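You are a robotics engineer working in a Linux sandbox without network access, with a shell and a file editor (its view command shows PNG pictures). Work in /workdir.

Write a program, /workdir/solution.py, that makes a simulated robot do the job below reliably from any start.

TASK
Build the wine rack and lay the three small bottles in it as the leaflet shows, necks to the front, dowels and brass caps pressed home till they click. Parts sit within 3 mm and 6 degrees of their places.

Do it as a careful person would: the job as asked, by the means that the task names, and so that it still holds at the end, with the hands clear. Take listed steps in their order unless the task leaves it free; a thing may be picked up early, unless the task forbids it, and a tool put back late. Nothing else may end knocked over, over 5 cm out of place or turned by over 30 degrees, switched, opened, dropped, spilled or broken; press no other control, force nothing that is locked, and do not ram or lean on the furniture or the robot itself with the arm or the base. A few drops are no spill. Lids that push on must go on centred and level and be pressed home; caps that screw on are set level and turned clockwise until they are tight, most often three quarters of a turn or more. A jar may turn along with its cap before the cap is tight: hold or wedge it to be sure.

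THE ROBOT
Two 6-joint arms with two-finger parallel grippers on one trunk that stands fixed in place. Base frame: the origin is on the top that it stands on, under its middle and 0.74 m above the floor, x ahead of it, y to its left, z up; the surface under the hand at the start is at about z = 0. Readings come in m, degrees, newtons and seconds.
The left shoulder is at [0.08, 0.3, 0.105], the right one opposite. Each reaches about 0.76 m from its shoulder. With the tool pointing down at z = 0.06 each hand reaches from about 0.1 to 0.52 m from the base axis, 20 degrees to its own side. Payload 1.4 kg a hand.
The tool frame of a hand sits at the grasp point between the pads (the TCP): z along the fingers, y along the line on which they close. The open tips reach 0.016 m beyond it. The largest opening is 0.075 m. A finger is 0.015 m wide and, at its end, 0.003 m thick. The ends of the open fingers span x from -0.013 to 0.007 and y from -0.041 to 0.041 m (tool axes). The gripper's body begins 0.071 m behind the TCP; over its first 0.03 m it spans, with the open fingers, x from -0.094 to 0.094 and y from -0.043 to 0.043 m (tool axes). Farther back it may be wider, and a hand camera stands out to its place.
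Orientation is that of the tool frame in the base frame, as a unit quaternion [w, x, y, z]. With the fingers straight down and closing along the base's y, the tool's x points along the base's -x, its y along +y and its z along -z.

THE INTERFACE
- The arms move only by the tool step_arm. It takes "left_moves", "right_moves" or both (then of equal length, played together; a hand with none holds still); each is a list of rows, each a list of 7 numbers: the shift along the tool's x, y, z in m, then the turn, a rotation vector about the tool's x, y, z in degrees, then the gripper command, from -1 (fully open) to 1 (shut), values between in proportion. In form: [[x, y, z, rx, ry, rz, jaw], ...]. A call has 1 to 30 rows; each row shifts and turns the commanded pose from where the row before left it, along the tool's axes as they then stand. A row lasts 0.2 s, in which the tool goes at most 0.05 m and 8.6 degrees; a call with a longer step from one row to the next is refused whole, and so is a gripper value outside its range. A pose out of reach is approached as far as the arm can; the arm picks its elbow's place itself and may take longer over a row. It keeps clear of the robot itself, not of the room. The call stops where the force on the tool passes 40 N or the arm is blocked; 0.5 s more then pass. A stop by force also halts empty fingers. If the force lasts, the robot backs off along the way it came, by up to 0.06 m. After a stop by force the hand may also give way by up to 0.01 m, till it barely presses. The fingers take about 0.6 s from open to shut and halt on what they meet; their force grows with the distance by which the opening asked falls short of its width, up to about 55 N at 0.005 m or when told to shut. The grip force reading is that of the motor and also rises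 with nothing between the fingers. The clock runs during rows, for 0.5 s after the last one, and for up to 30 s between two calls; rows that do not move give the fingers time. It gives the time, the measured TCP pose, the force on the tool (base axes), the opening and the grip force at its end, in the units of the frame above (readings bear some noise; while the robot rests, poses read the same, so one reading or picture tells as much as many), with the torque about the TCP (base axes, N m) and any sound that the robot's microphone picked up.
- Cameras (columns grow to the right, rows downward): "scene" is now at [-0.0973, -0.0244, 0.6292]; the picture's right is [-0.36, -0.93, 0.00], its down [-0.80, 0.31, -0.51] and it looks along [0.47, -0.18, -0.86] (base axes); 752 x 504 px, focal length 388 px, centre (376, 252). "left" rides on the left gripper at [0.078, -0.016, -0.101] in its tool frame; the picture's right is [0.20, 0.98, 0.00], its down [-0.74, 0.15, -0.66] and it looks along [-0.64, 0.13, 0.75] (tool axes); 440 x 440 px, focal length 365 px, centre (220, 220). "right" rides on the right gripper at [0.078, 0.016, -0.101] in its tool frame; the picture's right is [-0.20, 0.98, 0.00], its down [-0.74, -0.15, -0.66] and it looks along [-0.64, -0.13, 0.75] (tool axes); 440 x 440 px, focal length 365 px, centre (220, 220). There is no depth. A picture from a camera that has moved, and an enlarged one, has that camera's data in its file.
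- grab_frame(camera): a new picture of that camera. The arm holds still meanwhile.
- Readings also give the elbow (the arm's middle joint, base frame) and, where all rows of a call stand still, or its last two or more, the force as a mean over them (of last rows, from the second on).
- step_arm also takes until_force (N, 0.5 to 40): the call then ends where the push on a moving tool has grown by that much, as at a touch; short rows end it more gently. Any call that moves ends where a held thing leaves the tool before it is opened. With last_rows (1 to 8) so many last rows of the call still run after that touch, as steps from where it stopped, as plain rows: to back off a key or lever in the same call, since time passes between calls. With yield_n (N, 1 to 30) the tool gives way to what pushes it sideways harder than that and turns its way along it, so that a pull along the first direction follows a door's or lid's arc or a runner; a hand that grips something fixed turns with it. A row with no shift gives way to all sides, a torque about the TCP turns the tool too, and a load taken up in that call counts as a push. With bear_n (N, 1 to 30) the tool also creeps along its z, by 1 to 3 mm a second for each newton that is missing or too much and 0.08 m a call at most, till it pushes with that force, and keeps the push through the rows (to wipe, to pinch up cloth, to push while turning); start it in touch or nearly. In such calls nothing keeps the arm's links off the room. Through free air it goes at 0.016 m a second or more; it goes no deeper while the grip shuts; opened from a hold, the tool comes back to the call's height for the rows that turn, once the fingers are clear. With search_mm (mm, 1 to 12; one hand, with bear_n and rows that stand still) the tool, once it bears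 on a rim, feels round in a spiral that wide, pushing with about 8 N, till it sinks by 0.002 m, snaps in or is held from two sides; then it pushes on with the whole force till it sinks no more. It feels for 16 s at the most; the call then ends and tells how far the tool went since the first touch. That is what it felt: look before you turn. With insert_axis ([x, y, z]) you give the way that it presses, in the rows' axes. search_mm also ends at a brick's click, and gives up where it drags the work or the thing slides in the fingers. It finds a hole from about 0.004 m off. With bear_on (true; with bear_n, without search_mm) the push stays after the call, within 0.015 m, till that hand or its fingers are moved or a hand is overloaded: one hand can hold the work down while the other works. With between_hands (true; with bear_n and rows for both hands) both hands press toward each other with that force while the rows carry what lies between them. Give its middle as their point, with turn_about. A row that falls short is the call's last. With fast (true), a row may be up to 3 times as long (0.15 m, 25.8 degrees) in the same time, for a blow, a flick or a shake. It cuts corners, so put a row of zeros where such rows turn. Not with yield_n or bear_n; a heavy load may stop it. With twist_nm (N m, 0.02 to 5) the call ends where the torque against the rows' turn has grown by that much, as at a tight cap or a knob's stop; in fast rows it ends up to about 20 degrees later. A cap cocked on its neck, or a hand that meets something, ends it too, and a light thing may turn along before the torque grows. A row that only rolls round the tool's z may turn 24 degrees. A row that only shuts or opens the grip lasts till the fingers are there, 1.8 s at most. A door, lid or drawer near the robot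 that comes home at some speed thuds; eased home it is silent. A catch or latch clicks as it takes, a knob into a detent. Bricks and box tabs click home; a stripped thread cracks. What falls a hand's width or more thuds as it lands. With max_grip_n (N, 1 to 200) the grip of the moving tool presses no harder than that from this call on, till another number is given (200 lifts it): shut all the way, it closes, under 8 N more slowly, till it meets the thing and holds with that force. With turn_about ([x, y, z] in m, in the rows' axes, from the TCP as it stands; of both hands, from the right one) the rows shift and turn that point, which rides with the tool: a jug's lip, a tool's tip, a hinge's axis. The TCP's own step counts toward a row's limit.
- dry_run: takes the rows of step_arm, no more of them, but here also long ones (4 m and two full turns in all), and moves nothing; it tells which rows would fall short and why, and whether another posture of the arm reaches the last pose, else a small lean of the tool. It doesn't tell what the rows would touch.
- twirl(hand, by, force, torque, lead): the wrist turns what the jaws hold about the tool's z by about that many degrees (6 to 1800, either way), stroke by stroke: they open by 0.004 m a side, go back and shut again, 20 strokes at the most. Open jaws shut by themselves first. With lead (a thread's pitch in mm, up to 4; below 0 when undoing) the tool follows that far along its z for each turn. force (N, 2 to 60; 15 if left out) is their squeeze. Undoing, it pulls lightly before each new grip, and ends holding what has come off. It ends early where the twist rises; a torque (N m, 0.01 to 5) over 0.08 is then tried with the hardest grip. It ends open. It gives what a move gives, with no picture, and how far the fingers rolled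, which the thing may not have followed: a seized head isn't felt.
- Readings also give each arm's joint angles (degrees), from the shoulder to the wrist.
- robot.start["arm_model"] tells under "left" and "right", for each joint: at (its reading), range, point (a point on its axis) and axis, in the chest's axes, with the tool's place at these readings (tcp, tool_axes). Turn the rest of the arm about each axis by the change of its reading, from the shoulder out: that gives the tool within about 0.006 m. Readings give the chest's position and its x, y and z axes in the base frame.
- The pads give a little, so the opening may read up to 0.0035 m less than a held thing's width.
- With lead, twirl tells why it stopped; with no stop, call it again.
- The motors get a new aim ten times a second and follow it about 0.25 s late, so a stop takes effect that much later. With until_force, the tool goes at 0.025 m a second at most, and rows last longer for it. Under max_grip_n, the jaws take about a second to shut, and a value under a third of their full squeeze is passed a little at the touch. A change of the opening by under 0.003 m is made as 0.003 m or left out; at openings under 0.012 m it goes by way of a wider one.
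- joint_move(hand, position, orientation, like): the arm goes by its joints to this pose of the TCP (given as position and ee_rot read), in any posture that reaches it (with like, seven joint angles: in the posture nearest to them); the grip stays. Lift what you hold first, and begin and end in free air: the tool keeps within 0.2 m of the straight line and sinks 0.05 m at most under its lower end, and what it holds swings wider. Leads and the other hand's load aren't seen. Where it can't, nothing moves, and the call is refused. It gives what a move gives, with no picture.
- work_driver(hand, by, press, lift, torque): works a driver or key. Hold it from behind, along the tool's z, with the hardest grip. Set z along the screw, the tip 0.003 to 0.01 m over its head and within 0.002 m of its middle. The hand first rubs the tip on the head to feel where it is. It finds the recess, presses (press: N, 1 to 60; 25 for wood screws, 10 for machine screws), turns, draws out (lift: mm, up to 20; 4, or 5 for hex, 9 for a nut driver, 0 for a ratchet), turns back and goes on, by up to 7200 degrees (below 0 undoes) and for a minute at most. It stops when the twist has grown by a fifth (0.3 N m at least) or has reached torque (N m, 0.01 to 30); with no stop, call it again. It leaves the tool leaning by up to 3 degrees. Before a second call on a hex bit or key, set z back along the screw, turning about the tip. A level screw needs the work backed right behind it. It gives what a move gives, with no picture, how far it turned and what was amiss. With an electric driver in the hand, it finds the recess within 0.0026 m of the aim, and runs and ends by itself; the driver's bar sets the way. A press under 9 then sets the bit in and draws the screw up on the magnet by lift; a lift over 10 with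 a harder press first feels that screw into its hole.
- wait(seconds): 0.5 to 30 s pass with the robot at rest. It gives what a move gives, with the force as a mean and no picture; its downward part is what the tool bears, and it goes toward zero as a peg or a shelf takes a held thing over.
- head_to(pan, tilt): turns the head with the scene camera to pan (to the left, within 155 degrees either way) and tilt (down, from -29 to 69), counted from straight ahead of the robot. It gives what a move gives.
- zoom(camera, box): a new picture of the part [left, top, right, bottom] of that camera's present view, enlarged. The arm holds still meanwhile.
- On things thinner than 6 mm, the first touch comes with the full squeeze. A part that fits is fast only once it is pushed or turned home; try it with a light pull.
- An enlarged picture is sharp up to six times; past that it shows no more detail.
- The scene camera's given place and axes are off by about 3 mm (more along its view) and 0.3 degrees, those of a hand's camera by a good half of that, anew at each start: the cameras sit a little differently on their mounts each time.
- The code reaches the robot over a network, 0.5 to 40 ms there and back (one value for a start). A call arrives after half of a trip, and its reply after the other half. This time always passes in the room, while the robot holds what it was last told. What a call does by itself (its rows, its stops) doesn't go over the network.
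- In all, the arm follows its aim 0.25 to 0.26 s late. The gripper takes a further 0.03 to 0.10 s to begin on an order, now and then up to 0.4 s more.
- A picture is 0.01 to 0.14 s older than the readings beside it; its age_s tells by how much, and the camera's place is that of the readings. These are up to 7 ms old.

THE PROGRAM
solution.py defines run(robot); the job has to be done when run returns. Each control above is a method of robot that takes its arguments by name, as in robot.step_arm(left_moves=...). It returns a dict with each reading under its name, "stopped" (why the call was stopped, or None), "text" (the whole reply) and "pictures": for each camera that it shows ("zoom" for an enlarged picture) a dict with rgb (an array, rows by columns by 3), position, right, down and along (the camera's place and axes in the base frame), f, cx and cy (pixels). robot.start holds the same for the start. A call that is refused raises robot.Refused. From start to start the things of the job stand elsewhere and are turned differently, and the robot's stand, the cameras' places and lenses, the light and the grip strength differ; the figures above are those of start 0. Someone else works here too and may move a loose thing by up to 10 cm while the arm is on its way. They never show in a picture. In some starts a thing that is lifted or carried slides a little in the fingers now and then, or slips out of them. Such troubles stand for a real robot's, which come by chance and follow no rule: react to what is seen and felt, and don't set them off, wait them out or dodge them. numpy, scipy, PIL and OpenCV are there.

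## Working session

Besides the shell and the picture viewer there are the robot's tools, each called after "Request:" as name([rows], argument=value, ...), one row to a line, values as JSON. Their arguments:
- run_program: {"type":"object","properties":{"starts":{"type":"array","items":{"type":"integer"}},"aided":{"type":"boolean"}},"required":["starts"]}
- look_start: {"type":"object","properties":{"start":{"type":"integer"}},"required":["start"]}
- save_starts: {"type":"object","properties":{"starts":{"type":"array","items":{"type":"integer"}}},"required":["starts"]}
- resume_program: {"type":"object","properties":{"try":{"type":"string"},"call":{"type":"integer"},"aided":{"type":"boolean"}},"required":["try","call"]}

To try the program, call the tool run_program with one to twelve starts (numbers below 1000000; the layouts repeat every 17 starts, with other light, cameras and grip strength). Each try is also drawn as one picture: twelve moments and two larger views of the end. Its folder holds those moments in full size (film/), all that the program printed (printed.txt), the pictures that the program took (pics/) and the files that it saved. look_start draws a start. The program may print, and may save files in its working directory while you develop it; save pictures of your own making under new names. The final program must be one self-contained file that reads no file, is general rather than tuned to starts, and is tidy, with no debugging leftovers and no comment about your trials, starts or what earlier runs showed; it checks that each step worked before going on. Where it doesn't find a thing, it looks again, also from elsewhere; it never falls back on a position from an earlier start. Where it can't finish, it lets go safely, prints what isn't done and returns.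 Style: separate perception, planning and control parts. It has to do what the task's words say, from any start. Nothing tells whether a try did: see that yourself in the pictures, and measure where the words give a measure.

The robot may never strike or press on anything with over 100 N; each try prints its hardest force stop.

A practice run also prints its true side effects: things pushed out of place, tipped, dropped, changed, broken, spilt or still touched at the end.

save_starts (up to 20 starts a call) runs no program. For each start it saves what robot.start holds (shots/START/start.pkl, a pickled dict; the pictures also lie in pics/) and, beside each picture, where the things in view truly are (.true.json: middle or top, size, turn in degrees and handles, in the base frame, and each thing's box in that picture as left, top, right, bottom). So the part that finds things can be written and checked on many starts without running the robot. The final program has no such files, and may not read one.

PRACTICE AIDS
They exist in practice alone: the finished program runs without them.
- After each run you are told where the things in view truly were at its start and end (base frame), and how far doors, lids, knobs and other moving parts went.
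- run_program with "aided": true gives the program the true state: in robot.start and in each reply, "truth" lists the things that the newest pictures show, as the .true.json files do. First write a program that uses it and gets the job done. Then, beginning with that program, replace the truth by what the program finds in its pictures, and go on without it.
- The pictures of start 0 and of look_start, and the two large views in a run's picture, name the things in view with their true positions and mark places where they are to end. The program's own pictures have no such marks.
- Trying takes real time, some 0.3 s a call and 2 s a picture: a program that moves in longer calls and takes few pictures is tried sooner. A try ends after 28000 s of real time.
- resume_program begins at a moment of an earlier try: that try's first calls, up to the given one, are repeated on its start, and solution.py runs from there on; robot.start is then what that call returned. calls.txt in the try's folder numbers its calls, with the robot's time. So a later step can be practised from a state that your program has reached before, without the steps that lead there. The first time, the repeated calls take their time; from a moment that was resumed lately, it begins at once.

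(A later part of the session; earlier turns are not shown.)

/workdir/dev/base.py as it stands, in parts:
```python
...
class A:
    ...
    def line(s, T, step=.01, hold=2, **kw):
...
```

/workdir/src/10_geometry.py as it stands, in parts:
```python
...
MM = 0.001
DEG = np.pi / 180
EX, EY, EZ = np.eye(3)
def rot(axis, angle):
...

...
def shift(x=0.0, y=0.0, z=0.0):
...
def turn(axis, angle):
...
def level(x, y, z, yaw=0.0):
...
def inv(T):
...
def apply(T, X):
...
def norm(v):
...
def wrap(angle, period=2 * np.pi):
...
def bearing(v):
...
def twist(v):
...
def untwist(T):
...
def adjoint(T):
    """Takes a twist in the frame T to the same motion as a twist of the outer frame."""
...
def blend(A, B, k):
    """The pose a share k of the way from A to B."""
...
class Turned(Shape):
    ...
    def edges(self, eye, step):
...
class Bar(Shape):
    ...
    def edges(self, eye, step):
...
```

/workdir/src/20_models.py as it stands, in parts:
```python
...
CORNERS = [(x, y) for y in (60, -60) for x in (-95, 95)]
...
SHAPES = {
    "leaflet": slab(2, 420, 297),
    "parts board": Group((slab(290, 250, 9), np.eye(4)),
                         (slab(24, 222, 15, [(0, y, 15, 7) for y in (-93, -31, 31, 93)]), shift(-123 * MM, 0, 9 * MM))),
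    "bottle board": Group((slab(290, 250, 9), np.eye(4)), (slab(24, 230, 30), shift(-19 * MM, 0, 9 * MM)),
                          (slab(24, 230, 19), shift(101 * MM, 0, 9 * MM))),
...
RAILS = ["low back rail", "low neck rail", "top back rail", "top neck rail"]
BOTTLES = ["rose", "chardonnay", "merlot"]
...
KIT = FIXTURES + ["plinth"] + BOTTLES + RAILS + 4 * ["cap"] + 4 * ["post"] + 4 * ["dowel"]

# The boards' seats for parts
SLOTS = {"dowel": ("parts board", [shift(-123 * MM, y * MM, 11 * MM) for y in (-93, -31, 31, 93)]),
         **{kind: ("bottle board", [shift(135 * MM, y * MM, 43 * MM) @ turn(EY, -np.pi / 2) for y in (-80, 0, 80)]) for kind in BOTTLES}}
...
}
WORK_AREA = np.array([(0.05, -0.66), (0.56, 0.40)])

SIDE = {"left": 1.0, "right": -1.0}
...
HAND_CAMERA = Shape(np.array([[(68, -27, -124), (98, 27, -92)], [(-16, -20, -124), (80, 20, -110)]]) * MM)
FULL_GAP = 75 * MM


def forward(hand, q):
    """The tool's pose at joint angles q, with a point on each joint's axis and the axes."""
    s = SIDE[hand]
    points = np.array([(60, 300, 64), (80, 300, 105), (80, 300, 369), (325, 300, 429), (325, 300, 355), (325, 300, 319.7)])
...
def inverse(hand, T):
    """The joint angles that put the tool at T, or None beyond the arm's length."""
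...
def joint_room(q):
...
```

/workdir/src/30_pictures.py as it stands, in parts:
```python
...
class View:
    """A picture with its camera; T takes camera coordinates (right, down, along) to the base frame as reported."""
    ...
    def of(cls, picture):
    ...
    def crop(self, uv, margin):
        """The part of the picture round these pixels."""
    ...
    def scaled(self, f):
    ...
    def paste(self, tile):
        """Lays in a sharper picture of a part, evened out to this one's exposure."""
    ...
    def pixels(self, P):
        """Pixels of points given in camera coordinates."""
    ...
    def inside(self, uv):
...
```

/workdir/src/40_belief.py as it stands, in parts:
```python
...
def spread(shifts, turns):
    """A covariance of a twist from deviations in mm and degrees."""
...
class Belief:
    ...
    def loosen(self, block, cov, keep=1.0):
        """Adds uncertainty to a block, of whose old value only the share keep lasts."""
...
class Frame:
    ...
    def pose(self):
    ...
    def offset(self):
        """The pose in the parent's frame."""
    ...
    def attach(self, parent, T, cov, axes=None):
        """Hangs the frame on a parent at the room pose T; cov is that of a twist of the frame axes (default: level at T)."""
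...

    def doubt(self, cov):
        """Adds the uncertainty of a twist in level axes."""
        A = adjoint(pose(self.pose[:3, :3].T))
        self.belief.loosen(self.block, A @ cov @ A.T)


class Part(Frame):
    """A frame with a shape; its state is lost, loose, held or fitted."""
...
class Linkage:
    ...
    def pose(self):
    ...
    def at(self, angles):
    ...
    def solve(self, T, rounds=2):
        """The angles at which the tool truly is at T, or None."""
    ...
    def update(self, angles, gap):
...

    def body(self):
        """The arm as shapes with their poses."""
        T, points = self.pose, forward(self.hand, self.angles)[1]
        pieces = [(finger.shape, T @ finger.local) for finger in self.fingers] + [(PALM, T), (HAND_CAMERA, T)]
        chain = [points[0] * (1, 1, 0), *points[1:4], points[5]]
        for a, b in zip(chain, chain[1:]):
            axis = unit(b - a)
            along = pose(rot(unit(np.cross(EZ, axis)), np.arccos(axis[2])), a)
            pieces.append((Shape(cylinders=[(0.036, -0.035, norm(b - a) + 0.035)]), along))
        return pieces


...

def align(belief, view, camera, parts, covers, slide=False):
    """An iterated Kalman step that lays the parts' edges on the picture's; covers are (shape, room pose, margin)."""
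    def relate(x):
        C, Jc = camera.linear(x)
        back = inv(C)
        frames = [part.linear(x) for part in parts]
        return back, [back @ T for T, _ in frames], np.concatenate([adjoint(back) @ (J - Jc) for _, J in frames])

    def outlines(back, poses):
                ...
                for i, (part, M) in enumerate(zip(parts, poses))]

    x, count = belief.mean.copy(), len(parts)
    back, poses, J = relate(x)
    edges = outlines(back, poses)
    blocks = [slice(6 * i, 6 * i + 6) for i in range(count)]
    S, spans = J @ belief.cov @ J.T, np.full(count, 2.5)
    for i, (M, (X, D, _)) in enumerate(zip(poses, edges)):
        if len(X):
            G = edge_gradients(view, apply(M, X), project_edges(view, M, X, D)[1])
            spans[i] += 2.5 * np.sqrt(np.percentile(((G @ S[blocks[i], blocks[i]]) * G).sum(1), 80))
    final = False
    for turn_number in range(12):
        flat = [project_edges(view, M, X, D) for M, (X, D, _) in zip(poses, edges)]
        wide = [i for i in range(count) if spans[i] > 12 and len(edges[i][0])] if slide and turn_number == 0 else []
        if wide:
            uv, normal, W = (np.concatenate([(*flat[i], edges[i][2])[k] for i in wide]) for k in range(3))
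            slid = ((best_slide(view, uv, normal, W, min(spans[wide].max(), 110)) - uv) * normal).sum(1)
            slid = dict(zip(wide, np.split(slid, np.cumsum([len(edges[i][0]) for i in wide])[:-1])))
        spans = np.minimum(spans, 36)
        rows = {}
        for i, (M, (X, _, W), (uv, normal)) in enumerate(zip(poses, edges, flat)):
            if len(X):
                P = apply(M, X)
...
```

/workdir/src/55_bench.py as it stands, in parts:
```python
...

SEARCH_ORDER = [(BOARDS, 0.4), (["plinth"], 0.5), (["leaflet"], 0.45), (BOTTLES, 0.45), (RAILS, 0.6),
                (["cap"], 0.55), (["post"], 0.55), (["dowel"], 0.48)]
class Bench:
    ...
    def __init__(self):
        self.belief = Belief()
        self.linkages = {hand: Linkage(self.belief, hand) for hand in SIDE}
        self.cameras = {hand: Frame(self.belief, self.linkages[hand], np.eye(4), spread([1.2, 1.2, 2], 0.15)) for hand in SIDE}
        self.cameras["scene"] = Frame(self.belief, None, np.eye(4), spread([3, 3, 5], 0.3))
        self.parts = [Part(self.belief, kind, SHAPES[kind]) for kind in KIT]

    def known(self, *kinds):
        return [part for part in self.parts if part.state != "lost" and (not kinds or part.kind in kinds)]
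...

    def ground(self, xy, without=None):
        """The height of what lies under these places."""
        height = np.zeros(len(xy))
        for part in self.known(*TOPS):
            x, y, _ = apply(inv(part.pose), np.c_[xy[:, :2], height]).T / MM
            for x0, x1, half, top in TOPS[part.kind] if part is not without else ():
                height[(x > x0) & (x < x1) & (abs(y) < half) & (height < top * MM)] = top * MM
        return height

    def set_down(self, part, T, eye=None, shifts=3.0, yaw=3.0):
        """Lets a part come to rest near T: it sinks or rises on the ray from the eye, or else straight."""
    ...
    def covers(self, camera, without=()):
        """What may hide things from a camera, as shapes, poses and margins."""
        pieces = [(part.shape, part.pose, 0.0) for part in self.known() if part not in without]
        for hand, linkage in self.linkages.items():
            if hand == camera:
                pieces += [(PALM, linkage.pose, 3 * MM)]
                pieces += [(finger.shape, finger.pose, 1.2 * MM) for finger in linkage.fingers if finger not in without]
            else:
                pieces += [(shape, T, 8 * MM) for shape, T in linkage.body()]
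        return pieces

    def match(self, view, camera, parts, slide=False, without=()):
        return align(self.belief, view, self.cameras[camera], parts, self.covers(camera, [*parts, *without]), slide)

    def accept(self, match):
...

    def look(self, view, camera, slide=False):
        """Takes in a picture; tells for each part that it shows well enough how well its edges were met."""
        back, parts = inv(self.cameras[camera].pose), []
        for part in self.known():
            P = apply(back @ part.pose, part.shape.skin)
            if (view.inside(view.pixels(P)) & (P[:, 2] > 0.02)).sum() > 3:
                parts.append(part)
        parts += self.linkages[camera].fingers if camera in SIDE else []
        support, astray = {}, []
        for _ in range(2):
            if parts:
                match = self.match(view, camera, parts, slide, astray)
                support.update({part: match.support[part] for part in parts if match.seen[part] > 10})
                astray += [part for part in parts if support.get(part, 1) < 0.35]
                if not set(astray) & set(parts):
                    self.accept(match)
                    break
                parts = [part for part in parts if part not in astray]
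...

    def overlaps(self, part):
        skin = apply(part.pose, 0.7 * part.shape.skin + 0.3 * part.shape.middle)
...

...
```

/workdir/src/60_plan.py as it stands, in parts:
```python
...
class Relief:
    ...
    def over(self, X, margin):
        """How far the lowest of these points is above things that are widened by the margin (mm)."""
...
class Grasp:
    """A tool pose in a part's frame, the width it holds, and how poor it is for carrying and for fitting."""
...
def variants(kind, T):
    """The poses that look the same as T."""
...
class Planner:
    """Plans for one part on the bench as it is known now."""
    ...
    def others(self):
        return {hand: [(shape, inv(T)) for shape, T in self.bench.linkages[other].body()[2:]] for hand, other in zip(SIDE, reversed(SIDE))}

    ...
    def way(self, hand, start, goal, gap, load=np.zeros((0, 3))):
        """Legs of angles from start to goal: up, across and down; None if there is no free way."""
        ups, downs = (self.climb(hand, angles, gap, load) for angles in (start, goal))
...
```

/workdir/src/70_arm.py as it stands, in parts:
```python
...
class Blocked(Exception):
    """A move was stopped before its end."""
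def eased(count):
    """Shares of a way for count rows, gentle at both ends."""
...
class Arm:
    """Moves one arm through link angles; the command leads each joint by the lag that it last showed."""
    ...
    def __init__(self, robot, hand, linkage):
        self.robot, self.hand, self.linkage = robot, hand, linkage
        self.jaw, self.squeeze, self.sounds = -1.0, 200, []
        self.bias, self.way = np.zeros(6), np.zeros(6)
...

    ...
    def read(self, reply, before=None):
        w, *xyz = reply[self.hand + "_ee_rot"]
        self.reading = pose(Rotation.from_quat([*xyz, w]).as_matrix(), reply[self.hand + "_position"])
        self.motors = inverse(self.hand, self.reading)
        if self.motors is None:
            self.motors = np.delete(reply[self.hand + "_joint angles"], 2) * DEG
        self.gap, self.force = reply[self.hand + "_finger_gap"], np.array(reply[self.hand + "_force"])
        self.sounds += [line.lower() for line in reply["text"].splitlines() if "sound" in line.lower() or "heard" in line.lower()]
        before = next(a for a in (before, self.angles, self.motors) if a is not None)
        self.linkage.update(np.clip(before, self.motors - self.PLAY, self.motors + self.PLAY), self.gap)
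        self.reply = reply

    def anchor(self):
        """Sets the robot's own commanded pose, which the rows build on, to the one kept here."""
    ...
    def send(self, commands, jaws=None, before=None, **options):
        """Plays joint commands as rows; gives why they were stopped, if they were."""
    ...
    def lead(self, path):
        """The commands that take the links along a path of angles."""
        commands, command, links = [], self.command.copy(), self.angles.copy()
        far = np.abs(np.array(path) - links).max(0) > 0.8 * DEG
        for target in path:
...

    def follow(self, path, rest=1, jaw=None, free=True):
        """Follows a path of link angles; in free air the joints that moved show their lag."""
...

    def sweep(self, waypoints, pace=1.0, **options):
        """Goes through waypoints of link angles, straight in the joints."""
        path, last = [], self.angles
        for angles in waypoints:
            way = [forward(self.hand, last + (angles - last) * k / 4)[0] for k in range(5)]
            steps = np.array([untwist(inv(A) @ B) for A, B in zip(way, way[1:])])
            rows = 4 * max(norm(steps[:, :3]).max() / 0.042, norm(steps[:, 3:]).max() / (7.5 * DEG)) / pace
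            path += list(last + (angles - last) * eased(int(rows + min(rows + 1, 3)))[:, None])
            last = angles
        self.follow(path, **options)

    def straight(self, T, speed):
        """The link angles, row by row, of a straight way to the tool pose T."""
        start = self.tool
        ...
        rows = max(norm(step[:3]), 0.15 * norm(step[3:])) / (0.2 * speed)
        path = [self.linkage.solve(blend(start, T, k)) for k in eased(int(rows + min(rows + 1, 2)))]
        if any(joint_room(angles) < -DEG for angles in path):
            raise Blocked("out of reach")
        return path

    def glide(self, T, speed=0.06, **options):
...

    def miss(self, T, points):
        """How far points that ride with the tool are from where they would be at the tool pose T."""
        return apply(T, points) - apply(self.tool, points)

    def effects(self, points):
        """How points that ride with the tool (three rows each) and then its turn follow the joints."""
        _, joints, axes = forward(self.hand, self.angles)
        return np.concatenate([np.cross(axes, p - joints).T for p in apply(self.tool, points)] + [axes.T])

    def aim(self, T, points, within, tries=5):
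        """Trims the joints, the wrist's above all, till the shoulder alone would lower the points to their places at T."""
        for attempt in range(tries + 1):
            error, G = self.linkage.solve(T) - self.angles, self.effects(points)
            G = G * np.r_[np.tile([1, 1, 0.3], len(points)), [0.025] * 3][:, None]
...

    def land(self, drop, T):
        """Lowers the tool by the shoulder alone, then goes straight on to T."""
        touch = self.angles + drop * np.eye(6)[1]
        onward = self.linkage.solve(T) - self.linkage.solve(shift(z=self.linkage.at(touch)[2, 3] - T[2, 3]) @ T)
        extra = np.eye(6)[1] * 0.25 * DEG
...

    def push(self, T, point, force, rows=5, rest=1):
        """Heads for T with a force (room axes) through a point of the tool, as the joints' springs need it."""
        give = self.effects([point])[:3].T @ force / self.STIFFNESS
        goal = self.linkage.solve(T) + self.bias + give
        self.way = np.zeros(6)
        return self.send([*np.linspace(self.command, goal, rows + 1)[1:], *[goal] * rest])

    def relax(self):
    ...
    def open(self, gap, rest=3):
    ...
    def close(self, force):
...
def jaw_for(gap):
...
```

```bash
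cd /workdir; python - <<'EOF'
import re
def sub(path, old, new):
    s=open(path).read(); assert s.count(old)==1,(path,old,s.count(old)); open(path,'w').write(s.replace(old,new))
sub('src/40_belief.py','''    def doubt(self, cov):
        """Adds the uncertainty of a twist in level axes."""
        A = adjoint(pose(self.pose[:3, :3].T))
        self.belief.loosen(self.block, A @ cov @ A.T)
''','''    def doubt(self, cov, axes=None):
        """Adds the uncertainty of a twist of the frame axes (default: level at its own place)."""
        T = self.pose
        A = adjoint(inv(T) @ (shift(*T[:3, 3]) if axes is None else axes))
        self.belief.loosen(self.block, A @ cov @ A.T)

    def reframe(self, T):
        """Calls another room pose the frame's own, for a thing that looks the same there."""
        change, cov = inv(self.pose) @ T, self.belief.cov
        self.local, self.belief.mean[self.block] = self.offset @ change, 0
        cov[self.block] = adjoint(inv(change)) @ cov[self.block]
        cov[:, self.block] = cov[:, self.block] @ adjoint(inv(change)).T
''')
sub('src/40_belief.py','''    def body(self):
        """The arm as shapes with their poses."""
        T, points = self.pose, forward(self.hand, self.angles)[1]
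''','''    def body(self, angles):
        """The arm as shapes with their poses."""
        T, points = self.at(angles), forward(self.hand, angles)[1]
''')
sub('src/55_bench.py','linkage.body()]','linkage.body(linkage.angles)]')
sub('src/60_plan.py','self.bench.linkages[other].body()[2:]]','self.bench.linkages[other].body(PARKED[other])[2:]]')
sub('src/20_models.py','''FULL_GAP = 75 * MM
''','''FULL_GAP = 75 * MM

# Joint angles in which an arm waits, and the way from there out of the scene camera's sight
PARKED = {"left": np.array([0, -20, 100, 70, 90, 0]) * DEG, "right": np.array([-30, -10, 90, 65, 90, 0]) * DEG}
ASIDE = {"left": [], "right": list(np.array([[-95, 0, 80, 60, 90, 0], [-95, 50, 30, 70, 90, 0]]) * DEG)}
''')
sub('src/20_models.py','''WORK_AREA = np''','''WORK_AREA = np''')
sub('src/20_models.py','''# The boards' seats for parts
''','''
class Place:
    """A part's place in the plinth's frame, whose y points to the back, and the places of the pegs that it goes over."""

    def __init__(self, kind, x, y, z, pegs=()):
        self.kind, self.pegs, self.part = kind, pegs, None
        self.local = shift(x * MM, y * MM, z * MM) @ turn(EX, np.pi / 2 * (kind in BOTTLES))
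        self.clicks = kind in ("dowel", "cap")
        self.mouths = np.array([(-95, 0, 0), (95, 0, 0)] if kind in RAILS else [(0, 0, 0)]) * MM


def leaflet():
    """The steps of the leaflet, each a list of places."""
    dowels = [Place("dowel", x, y, 2) for x, y in CORNERS]
    posts = [Place("post", x, y, 36, [dowel]) for (x, y), dowel in zip(CORNERS, dowels)]
    return [dowels,
            [Place("low back rail", 0, 60, 16, dowels[:2]), Place("low neck rail", 0, -60, 16, dowels[2:])],
            [Place("rose", -37, 95, 49), Place("chardonnay", 37, 95, 49)],
            posts,
            [Place("top back rail", 0, 60, 86, posts[:2]), Place("top neck rail", 0, -60, 86, posts[2:])],
            [Place("cap", x, y, 106, [post]) for (x, y), post in zip(CORNERS, posts)],
            [Place("merlot", 0, 95, 119)]]


# The boards' seats for parts
''')
sub('src/70_arm.py','''        self.reading = pose(Rotation.from_quat([*xyz, w]).as_matrix(), reply[self.hand + "_position"])
        self.motors = inverse(self.hand, self.reading)
        if self.motors is None:
            self.motors = np.delete(reply[self.hand + "_joint angles"], 2) * DEG
        self.gap, self.force = reply[self.hand + "_finger_gap"], np.array(reply[self.hand + "_force"])
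        self.sounds += [line.lower() for line in reply["text"].splitlines() if "sound" in line.lower() or "heard" in line.lower()]
        before = next(a for a in (before, self.angles, self.motors) if a is not None)
        self.linkage.update(np.clip(before, self.motors - self.PLAY, self.motors + self.PLAY), self.gap)
        self.reply = reply
''','''        self.gap, self.motors = reply[self.hand + "_finger_gap"], np.delete(reply[self.hand + "_joint angles"], 2) * DEG
        self.clicked |= any(line.startswith("heard") and ("snap" in line or "click" in line) for line in reply["text"].splitlines())
        self.sense(pose(Rotation.from_quat([*xyz, w]).as_matrix(), reply[self.hand + "_position"]), before)

    def sense(self, reading, before=None):
        """Takes the joints from a reading of the tool's pose; within their play the links stay where they were before."""
        angles = inverse(self.hand, reading)
        self.reading, self.motors = reading, self.motors if angles is None else angles
        before = next(a for a in (before, self.angles, self.motors) if a is not None)
        self.linkage.update(np.clip(before, self.motors - self.PLAY, self.motors + self.PLAY), self.gap)
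''')
sub('src/70_arm.py','self.jaw, self.squeeze, self.sounds = -1.0, 200, []','self.jaw, self.squeeze, self.clicked, self.load = -1.0, 200, False, None')
sub('src/70_arm.py','''    def sweep(self, waypoints, pace=1.0, **options):
        """Goes through waypoints of link angles, straight in the joints."""
        path, last = [], self.angles
        for angles in waypoints:
            way = [forward(self.hand, last + (angles - last) * k / 4)[0] for k in range(5)]
            steps = np.array([untwist(inv(A) @ B) for A, B in zip(way, way[1:])])
            rows = 4 * max(norm(steps[:, :3]).max() / 0.042, norm(steps[:, 3:]).max() / (7.5 * DEG)) / pace
            path += list(last + (angles - last) * eased(int(rows + min(rows + 1, 3)))[:, None])
            last = angles
        self.follow(path, **options)
''','''    def sweep(self, legs, pace=1.0, **options):
        """Goes along legs, each a list of link angles, straight in the joints and slowing between the legs."""
        path = [self.angles]
        for leg in legs:
            corners = np.array([path[-1], *leg])
            fine = np.concatenate([np.linspace(a, b, 4, endpoint=False) for a, b in zip(corners, corners[1:])] + [corners[-1:]])
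            way = [forward(self.hand, angles)[0] for angles in fine]
            steps = np.array([untwist(inv(A) @ B) for A, B in zip(way, way[1:])])
            rows = np.r_[0, np.cumsum(np.maximum(norm(steps[:, :3]) / 0.04, norm(steps[:, 3:]) / (7 * DEG)) / pace + 1e-6)]
            shares = eased(int(rows[-1] + min(rows[-1] + 1, 3)))
            path += list(np.transpose([np.interp(shares * rows[-1], rows, joint) for joint in fine.T]))
        self.follow(path[1:], **options)
''')
sub('src/70_arm.py','''    def miss(self, T, points):
        """How far points that ride with the tool are from where they would be at the tool pose T."""
        return apply(T, points) - apply(self.tool, points)

    def effects(self, points):
        """How points that ride with the tool (three rows each) and then its turn follow the joints."""
        _, joints, axes = forward(self.hand, self.angles)
        return np.concatenate([np.cross(axes, p - joints).T for p in apply(self.tool, points)] + [axes.T])
''','''    def effects(self, points, angles):
        """How points that ride with the tool (three rows each) and then its turn follow the joints."""
        T, joints, axes = forward(self.hand, angles)
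        return np.concatenate([np.cross(axes, p - joints).T for p in apply(T, points)] + [axes.T])

    def give(self, point, wrench, angles):
        """By how much the commands must lead the joints for a force through a point of the tool and a torque (room axes)."""
        return self.effects([point], angles).T @ wrench / self.STIFFNESS
''')
sub('src/70_arm.py','self.linkage.solve(T) - self.angles, self.effects(points)','self.reach(T) - self.angles, self.effects(points, self.angles)')
sub('src/70_arm.py','''        path = [self.linkage.solve(blend(start, T, k)) for k in eased(int(rows + min(rows + 1, 2)))]
        if any(joint_room(angles) < -DEG for angles in path):
            raise Blocked("out of reach")
        return path
''','''        return [self.reach(blend(start, T, k)) for k in eased(int(rows + min(rows + 1, 2)))]
''')
sub('src/70_arm.py','''    def straight(self, T, speed):
''','''    def reach(self, T):
        angles = self.linkage.solve(T)
        if joint_room(angles) < -1.5 * DEG:
            raise Blocked("out of reach")
        return angles

    def straight(self, T, speed):
''')
sub('src/70_arm.py','onward = self.linkage.solve(T) - self.linkage.solve(shift','onward = self.reach(T) - self.reach(shift')
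sub('src/70_arm.py','''        give = self.effects([point])[:3].T @ force / self.STIFFNESS
        goal = self.linkage.solve(T) + self.bias + give
        self.way = np.zeros(6)
        return self.send([*np.linspace(self.command, goal, rows + 1)[1:], *[goal] * rest])
''','''        goal = self.reach(T) + self.bias + self.give(point, np.r_[force, 0, 0, 0], self.angles)
        self.way = np.zeros(6)
        return self.send([*np.linspace(self.command, goal, rows + 1)[1:], *[goal] * rest])

    def haul(self, T, point, wrench, speed):
        """Goes straight to T against a drag that takes this force through a point of the tool and this torque."""
        path = self.straight(T, speed)
        commands = [command + self.give(point, wrench, angles) for command, angles in zip(self.lead(path), path)]
        stopped = self.send([*np.linspace(self.command, commands[0], 4)[1:], *commands[1:], commands[-1]])
        self.way = np.zeros(6)
        return stopped
''')
sub('src/70_arm.py','''        commands, command, links = [], self.command.copy(), self.angles.copy()
''','''        commands, command, links = [], self.command.copy(), self.angles.copy()
''')
EOF
cat > src/75_eyes.py <<'EOF'
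# ======================================================================================
# Perception: taking the pictures
# ======================================================================================

class Eyes:
    """Takes pictures with the three cameras and feeds them to the bench."""
    HEAD = {"pan": -12, "tilt": 55}

    def __init__(self, robot, bench, arms):
        self.robot, self.bench, self.arms, self.lenses = robot, bench, arms, {}
        for hand, arm in arms.items():
            view = View.of(robot.start["pictures"][hand])
            bench.cameras[hand].local, self.lenses[hand] = inv(arm.reading) @ view.T, view
            bench.accept(bench.match(view, hand, arm.linkage.fingers, slide=True))
        robot.head_to(**self.HEAD)

    def picture(self, camera, box=None):
        if box is None:
            view = self.lenses[camera] = View.of(self.robot.grab_frame(camera=camera)["pictures"][camera])
        else:
            view = View.of(self.robot.zoom(camera=camera, box=[int(edge) for edge in box])["pictures"]["zoom"])
        if camera in self.arms:
            self.arms[camera].sense(view.T @ inv(self.bench.cameras[camera].local))
        else:
            self.bench.cameras[camera].local = view.T
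        return view

    def box(self, camera, points, margin):
        """The part of a camera's view that takes in these points with a margin round them, or None for all of it."""
        lens, P = self.lenses[camera], apply(inv(self.bench.cameras[camera].pose), points)
        uv = lens.pixels(P)
        share = max(((np.ptp(uv, axis=0) + 2 * margin * lens.f / P[:, 2].mean()) / lens.size).max(), 1 / 6)
        size = np.round(lens.size * share)
        low = np.clip(np.round((uv.min(0) + uv.max(0) - size) / 2), 0, lens.size - size)
        return (*low, *(low + size)) if share < 0.8 else None

    def look(self, camera, points=None, margin=25 * MM, slide=()):
        """Looks, closely if points are given; the parts listed to slide may have shifted far as one."""
        view = self.picture(camera, None if points is None else self.box(camera, np.reshape(points, (-1, 3)), margin))
        return self.bench.look(view, camera, slide)

    def mosaic(self):
        """One sharp picture of the whole work area from the scene camera."""
        view = self.picture("scene")
        uv = view.pixels(apply(inv(view.T), list(product(*WORK_AREA.T, (0, 0.09)))))
        whole, size = view.crop(uv, 4).scaled(1000), np.array([94, 63]) * min(round(view.f / 131), 8)
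        low, high = np.clip([uv.min(0) + 8, uv.max(0) - 8], 0, view.size).astype(int)
        starts = [np.linspace(a, max(b - step, a), -((a - b) // step)).astype(int) for a, b, step in zip(low, high, size)]
        for corner in product(*starts):
            whole.paste(self.picture("scene", (*corner, *(corner + size))))
        return whole


EOF
cat > src/80_skills.py <<'EOF'
# ======================================================================================
# Control: picking, carrying, fitting and dragging, each checked by look or feel
# ======================================================================================

class Missed(Exception):
    """A step did not go as it should have."""


def above(T, height):
    return shift(z=height) @ T


class Skills:
    """What the hands can do with the parts."""

    def __init__(self, robot, bench):
        self.bench = bench
        self.arms = {hand: Arm(robot, hand, bench.linkages[hand]) for hand in SIDE}
        self.eyes = Eyes(robot, bench, self.arms)

    def travel(self, arm, angles, gap=None):
        """Takes an arm through free air to these angles, with the other one parked."""
        for other in self.arms.values():
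            if other is not arm and np.abs(other.angles - PARKED[other.hand]).max() > 5 * DEG:
                self.go(other, PARKED[other.hand])
        self.go(arm, angles, gap)

    def go(self, arm, angles, gap=None):
        load = np.zeros((0, 3)) if arm.load is None else apply(arm.load.offset, arm.load.shape.skin)
        legs = Planner(self.bench).way(arm.hand, arm.angles, angles, max(arm.gap, gap or 0), load)
        if legs is None:
            raise Missed("no free way")
        arm.anchor()
        arm.sweep(legs, jaw=None if gap is None else jaw_for(gap))
        self.feel(arm)

    def feel(self, arm):
        """Checks that the fingers still hold their load."""
        if arm.load and abs(arm.gap - arm.width) > 3 * MM:
            part, arm.load = arm.load, None
            self.bench.lose(part)
            raise Missed(f"the {part.kind} slipped out")

    def see(self, arm, parts, points=None, margin=25 * MM):
        """Looks with a hand's camera and checks that these parts are where they are thought to be."""
        support = self.eyes.look(arm.hand, points, margin, parts)
        for part in parts:
            if support.get(part, 1) < SEEN:
                raise Missed(f"the {part.kind} is not where it was")

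    def grip(self, part, hold):
        """Closes a hand on a part."""
        arm, grasp = self.arms[hold.hand], inv(part.pose) @ hold.tool
        self.travel(arm, arm.reach(above(hold.tool, Planner.HOVER)), hold.opening)
        self.see(arm, [part])
        if hold.slack < 6 * MM:
            tips = np.array([(0, 0, 15 * MM)])
            clear = max(apply(part.pose, part.shape.skin)[:, 2].max() + 6 * MM - apply(part.pose @ grasp, tips)[0, 2], 10 * MM)
            arm.glide(above(part.pose @ grasp, min(clear, Planner.HOVER)))
            self.see(arm, [part])
            arm.aim(above(part.pose @ grasp, min(clear, Planner.HOVER) - 4 * MM), tips, 1 * MM, 2)
        arm.glide(part.pose @ grasp)
        if norm(arm.tool[:3, 3] - (part.pose @ grasp)[:3, 3]) > 1.5 * MM:
            arm.glide(part.pose @ grasp, free=False)
        if norm(arm.tool[:3, 3] - (part.pose @ grasp)[:3, 3]) > 4 * MM:
            raise Missed(f"the fingers did not get down to the {part.kind}")
        arm.close(200)
        if not -4.5 * MM < arm.gap - hold.grasp.width < 2.5 * MM:
            arm.open(hold.opening)
            raise Missed(f"the fingers missed the {part.kind}")
        arm.width = arm.gap
        return arm, grasp

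    def pick(self, part, hold):
        part.reframe(hold.pose)
        arm, grasp = self.grip(part, hold)
        off = untwist(inv(arm.tool) @ part.pose @ grasp) * (1, 0, 1, 0, 1, 0)
        part.attach(arm.linkage, arm.tool @ twist(off) @ inv(grasp), spread([1, 0.3, 1], [0.7, 2, 1]), arm.tool)
        part.state, arm.load = "held", part
        arm.glide(above(arm.tool, Planner.HOVER), 0.08)
        self.check_load(arm)
        return arm

    def check_load(self, arm):
        """Finds how the load lies in the fingers, where it may have slid."""
        self.feel(arm)
        part = arm.load
        for shifts, swing in ((0.6, 1), (5, 10)):
            part.doubt(spread([shifts / 2, 0.1, shifts], [0.2, swing, 0.2]), arm.tool)
            support = self.eyes.look(arm.hand, slide=[part])
            if support.get(part, 0) > SEEN:
                return support
        raise Missed(f"the {part.kind} has shifted in the fingers")

    def bring(self, arm, goals, height):
        """Carries the load to that height above the best of the goal poses; gives the hold there and what a look showed."""
        part = arm.load
        for _ in range(3):
            before, planner = part.offset, Planner(self.bench, part)
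            grasp = Grasp(inv(before), arm.width / MM + 1.5, 0)
            hold = planner.hold(arm.hand, grasp, [T for goal in goals for T in variants(part.kind, goal)])
            if hold is None:
                raise Missed(f"the {part.kind} cannot be set down as it is held")
            self.travel(arm, arm.reach(above(hold.tool, max(height, Planner.HOVER))))
            support = self.check_load(arm)
            if norm(apply(before, part.shape.skin) - apply(part.offset, part.shape.skin)).max() < 6 * MM:
                break
        return hold, support

    def release(self, arm, opening, parent, cov):
        """Opens the fingers and lifts them off."""
        part, T = arm.load, arm.load.pose
        arm.open(opening)
        part.attach(parent, T, cov)
        part.state, arm.load = "loose", None
        self.rise(arm)

    def rise(self, arm):
        for height in (Planner.HOVER, 0.6 * Planner.HOVER, 0.3 * Planner.HOVER):
            if joint_room(arm.linkage.solve(above(arm.tool, height))) > 0:
                return arm.glide(above(arm.tool, height), 0.08)

    def put_down(self, arm, goals):
        """Sets the load down at one of these poses."""
        part, (hold, _) = arm.load, self.bring(arm, goals, 0)
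        arm.glide(above(hold.pose, 5 * MM) @ inv(part.offset))
        arm.aim(above(hold.pose, 1 * MM) @ inv(part.offset), part.offset[None, :3, 3], 2 * MM, 2)
        arm.glide(above(hold.pose, -0.8 * MM) @ inv(part.offset), 0.02, free=False)
        arm.relax()
        self.release(arm, hold.opening, None, spread(1, 1))
        self.bench.set_down(part, hold.pose, shifts=2)
        self.see(arm, [part])

    def entry(self, place, spin):
        """The pose in which a part just meets the plinth's hole or its pegs' tops."""
        home = self.bench.plinth.pose @ place.local @ spin
        if not place.pegs:
            return above(home, 14 * MM)
        tops = np.array([apply(peg.part.pose, peg.part.shape.length * EZ) for peg in place.pegs])
        swing = wrap(bearing(tops[1] - tops[0]) - bearing(home[:3, 0]), np.pi) if len(tops) > 1 else 0
        return pose(rot(EZ, swing) @ home[:3, :3], tops.mean(0))

    def fit(self, arm, place):
        """Puts the load in its place in the rack."""
        part, plinth = arm.load, self.bench.plinth
        home = plinth.pose @ place.local
        rise = 14 * MM if part.kind in BOTTLES else self.entry(place, np.eye(4))[2, 3] - home[2, 3]
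        hold, support = self.bring(arm, [home], rise + 15 * MM)
        if support.get(plinth, 1) < SEEN:
            raise Missed("the plinth is not where it was")
        spin = inv(home) @ hold.pose
        if part.kind in BOTTLES:
            self.lay(arm, place, spin)
        else:
            self.thread(arm, place, spin)
            self.seat(arm, place, spin)
        self.release(arm, hold.opening, plinth, spread(1, 1.5))
        self.see(arm, [part])
        place.part, part.state = part, "fitted"

    def lay(self, arm, place, spin):
        """Lowers a bottle into its notches."""
        part, plinth = arm.load, self.bench.plinth
        ends = apply(part.offset, [(0, 0, 35 * MM), (0, 0, 155 * MM)])
        arm.glide(above(plinth.pose @ place.local @ spin, 12 * MM) @ inv(part.offset), 0.04)
        self.check_load(arm)
        self.eyes.look("scene", apply(part.pose, part.shape.skin))
        arm.glide(above(plinth.pose @ place.local @ spin, 5 * MM) @ inv(part.offset), 0.04)
        arm.aim(above(plinth.pose @ place.local @ spin, 1 * MM) @ inv(part.offset), ends, 1.2 * MM, 3)
        arm.glide(above(plinth.pose @ place.local @ spin, -2 * MM) @ inv(part.offset), 0.02, free=False)

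    def thread(self, arm, place, spin):
        """Gets the load's holes over their pegs, or a dowel into its hole."""
        part, pegs = arm.load, [peg.part for peg in place.pegs]
        for attempt in range(8):
            def tool(height, aside=0.9 * MM * (attempt > 1) * rot(EZ, 2.4 * attempt) @ EX):
                return shift(*aside) @ above(self.entry(place, spin), height) @ inv(part.offset)
            if attempt % 2 == 0:
                arm.glide(tool(9 * MM))
                self.feel(arm)
                part.doubt(spread([0.3, 0.1, 0.5], [0.2, 0.7, 0.2]), arm.tool)
                spots = apply(self.entry(place, spin), np.r_[place.mouths - 10 * MM * EZ, place.mouths + 25 * MM * EZ])
                self.see(arm, [part, *pegs], spots)
                self.eyes.look("scene", spots)
            mouths = apply(part.offset, place.mouths)
            arm.glide(tool(3.5 * MM))
            drop, _ = arm.aim(tool(-0.5 * MM), mouths, 0.6 * MM)
            arm.land(drop, tool(-6 * MM))
            if self.entry(place, spin)[2, 3] - apply(arm.tool, mouths)[:, 2].max() > 3 * MM:
                return
            arm.glide(above(arm.tool, 6 * MM))
        raise Missed(f"the {part.kind} does not go in")

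    def seat(self, arm, place, spin):
        """Slides the load down, and presses it home if it is to click."""
        part, entry = arm.load, self.entry(place, spin)
        home = above(entry, (self.bench.plinth.pose @ place.local)[2, 3] - entry[2, 3])
        tool, foot, arm.clicked = home @ inv(part.offset), part.offset[:3, 3], False
        if not place.clicks:
            arm.glide(above(tool, -0.5 * MM), 0.04, free=False)
        for force in (6, 13, 19, 26, 33) if place.clicks else (3, 6, 10):
            if arm.clicked if place.clicks else part.pose[2, 3] - home[2, 3] < 1.2 * MM:
                break
            arm.push(tool, foot, -force * EZ)
        arm.relax()

    def drag(self, rail, hold, target):
        """Drags the plinth to a level pose by a rail that is on it."""
        plinth = self.bench.plinth
        arm, _ = self.grip(rail, hold)
        for _ in range(12):
            start = plinth.pose
            way, swing = target[:3, 3] - start[:3, 3], wrap(bearing(target[:3, 0]) - bearing(start[:3, 0]))
            if norm(way[:2]) < 8 * MM and abs(swing) < 3 * DEG:
                break
            way *= min(1, 0.05 / norm(way)) * np.array([1, 1, 0])
            swing = np.clip(swing, -24 * DEG, 24 * DEG) * (norm(target[:2, 3] - start[:2, 3]) < 25 * MM)
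            effort = DRAG / np.hypot(norm(way), DRAG_RADIUS * swing)
            held = inv(arm.tool) @ start
            goal = shift(*way) @ start @ turn(EZ, swing)
            arm.haul(goal @ inv(held), held[:3, 3], np.r_[effort * way, 0, 0, effort * DRAG_RADIUS ** 2 * swing], 0.05)
            arm.relax()
            now = arm.tool @ held
            plinth.attach(None, level(*now[:2, 3], 0, bearing(now[:3, 0])), spread([4, 4, 0.1], [0.03, 0.03, 3]))
            for part in self.bench.known():
                if part.parent is plinth:
                    part.doubt(spread(0.3, 1))
            if self.eyes.look("scene", apply(plinth.pose, plinth.shape.skin), slide=[plinth]).get(plinth, 1) < SEEN:
                break
        arm.open(hold.opening)
        self.rise(arm)
        self.see(arm, [plinth])


EOF
python - <<'EOF'
def sub(path, old, new):
    s=open(path).read(); assert s.count(old)==1,(path,old,s.count(old)); open(path,'w').write(s.replace(old,new))
sub('/workdir/src/20_models.py','WORK_AREA = np','''DRAG, DRAG_RADIUS = 8.0, 0.125
WORK_AREA = np''')
sub('/workdir/src/55_bench.py','SEARCH_ORDER =','''SEEN = 0.38
SEARCH_ORDER =''')
sub('/workdir/src/55_bench.py','''        self.parts = [Part(self.belief, kind, SHAPES[kind]) for kind in KIT]
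''','''        self.parts = [Part(self.belief, kind, SHAPES[kind]) for kind in KIT]
        self.plinth = self.parts[KIT.index("plinth")]
''')
sub('/workdir/src/55_bench.py','''    def ground(self''','''    def lose(self, part):
        part.attach(None, part.pose, np.zeros((6, 6)))
        part.state = "lost"

    def ground(self''')
s=open('/workdir/src/55_bench.py').read()
a=s.index('    def look(self');b=s.index('    def overlaps')
s=s[:a]+'''    def look(self, view, camera, slide=()):
        """Takes in a picture; tells for each part that it shows well enough how well its edges were met."""
        back, parts = inv(self.cameras[camera].pose), []
        for part in self.known():
            P = apply(back @ part.pose, part.shape.skin)
            if (view.inside(view.pixels(P)) & (P[:, 2] > 0.02)).sum() > 3:
                parts.append(part)
                part.doubt(spread([0.12, 0.12, 0.03], 0.03))
        if camera in SIDE:
            parts += self.linkages[camera].fingers
            self.belief.loosen(self.linkages[camera].rest, spread(0.12, 0.04))
        support, astray = {}, []
        for last in (False, False, True):
            if parts:
                match = self.match(view, camera, parts, slide, astray)
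                support.update({part: match.support[part] for part in parts if match.seen[part] > 10})
                poor = [part for part in parts if support.get(part, 1) < SEEN and part.kind != "finger"]
                if not poor or last:
                    self.accept(match)
                    break
                astray += poor
                parts = [part for part in parts if part not in astray]
        return support

'''+s[b:]
s=s.replace('def match(self, view, camera, parts, slide=False, without=()):','def match(self, view, camera, parts, slide=(), without=()):')
open('/workdir/src/55_bench.py','w').write(s)
sub('/workdir/src/40_belief.py','covers, slide=False):','covers, slide=()):')
sub('/workdir/src/40_belief.py','''        wide = [i for i in range(count) if spans[i] > 12 and len(edges[i][0])] if slide and turn_number == 0 else []
''','''        wide = [i for i in range(count) if turn_number == 0 and parts[i] in slide and spans[i] > 12 and len(edges[i][0])]
''')
sub('/workdir/src/40_belief.py','''            if len(X):
                P = apply(M, X)
''','''            if len(X) and (i in wide or not wide):
                P = apply(M, X)
''')
sub('/workdir/src/75_eyes.py','arm.linkage.fingers, slide=True))','arm.linkage.fingers, arm.linkage.fingers))')
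EOF
```

```text
(no output)
```

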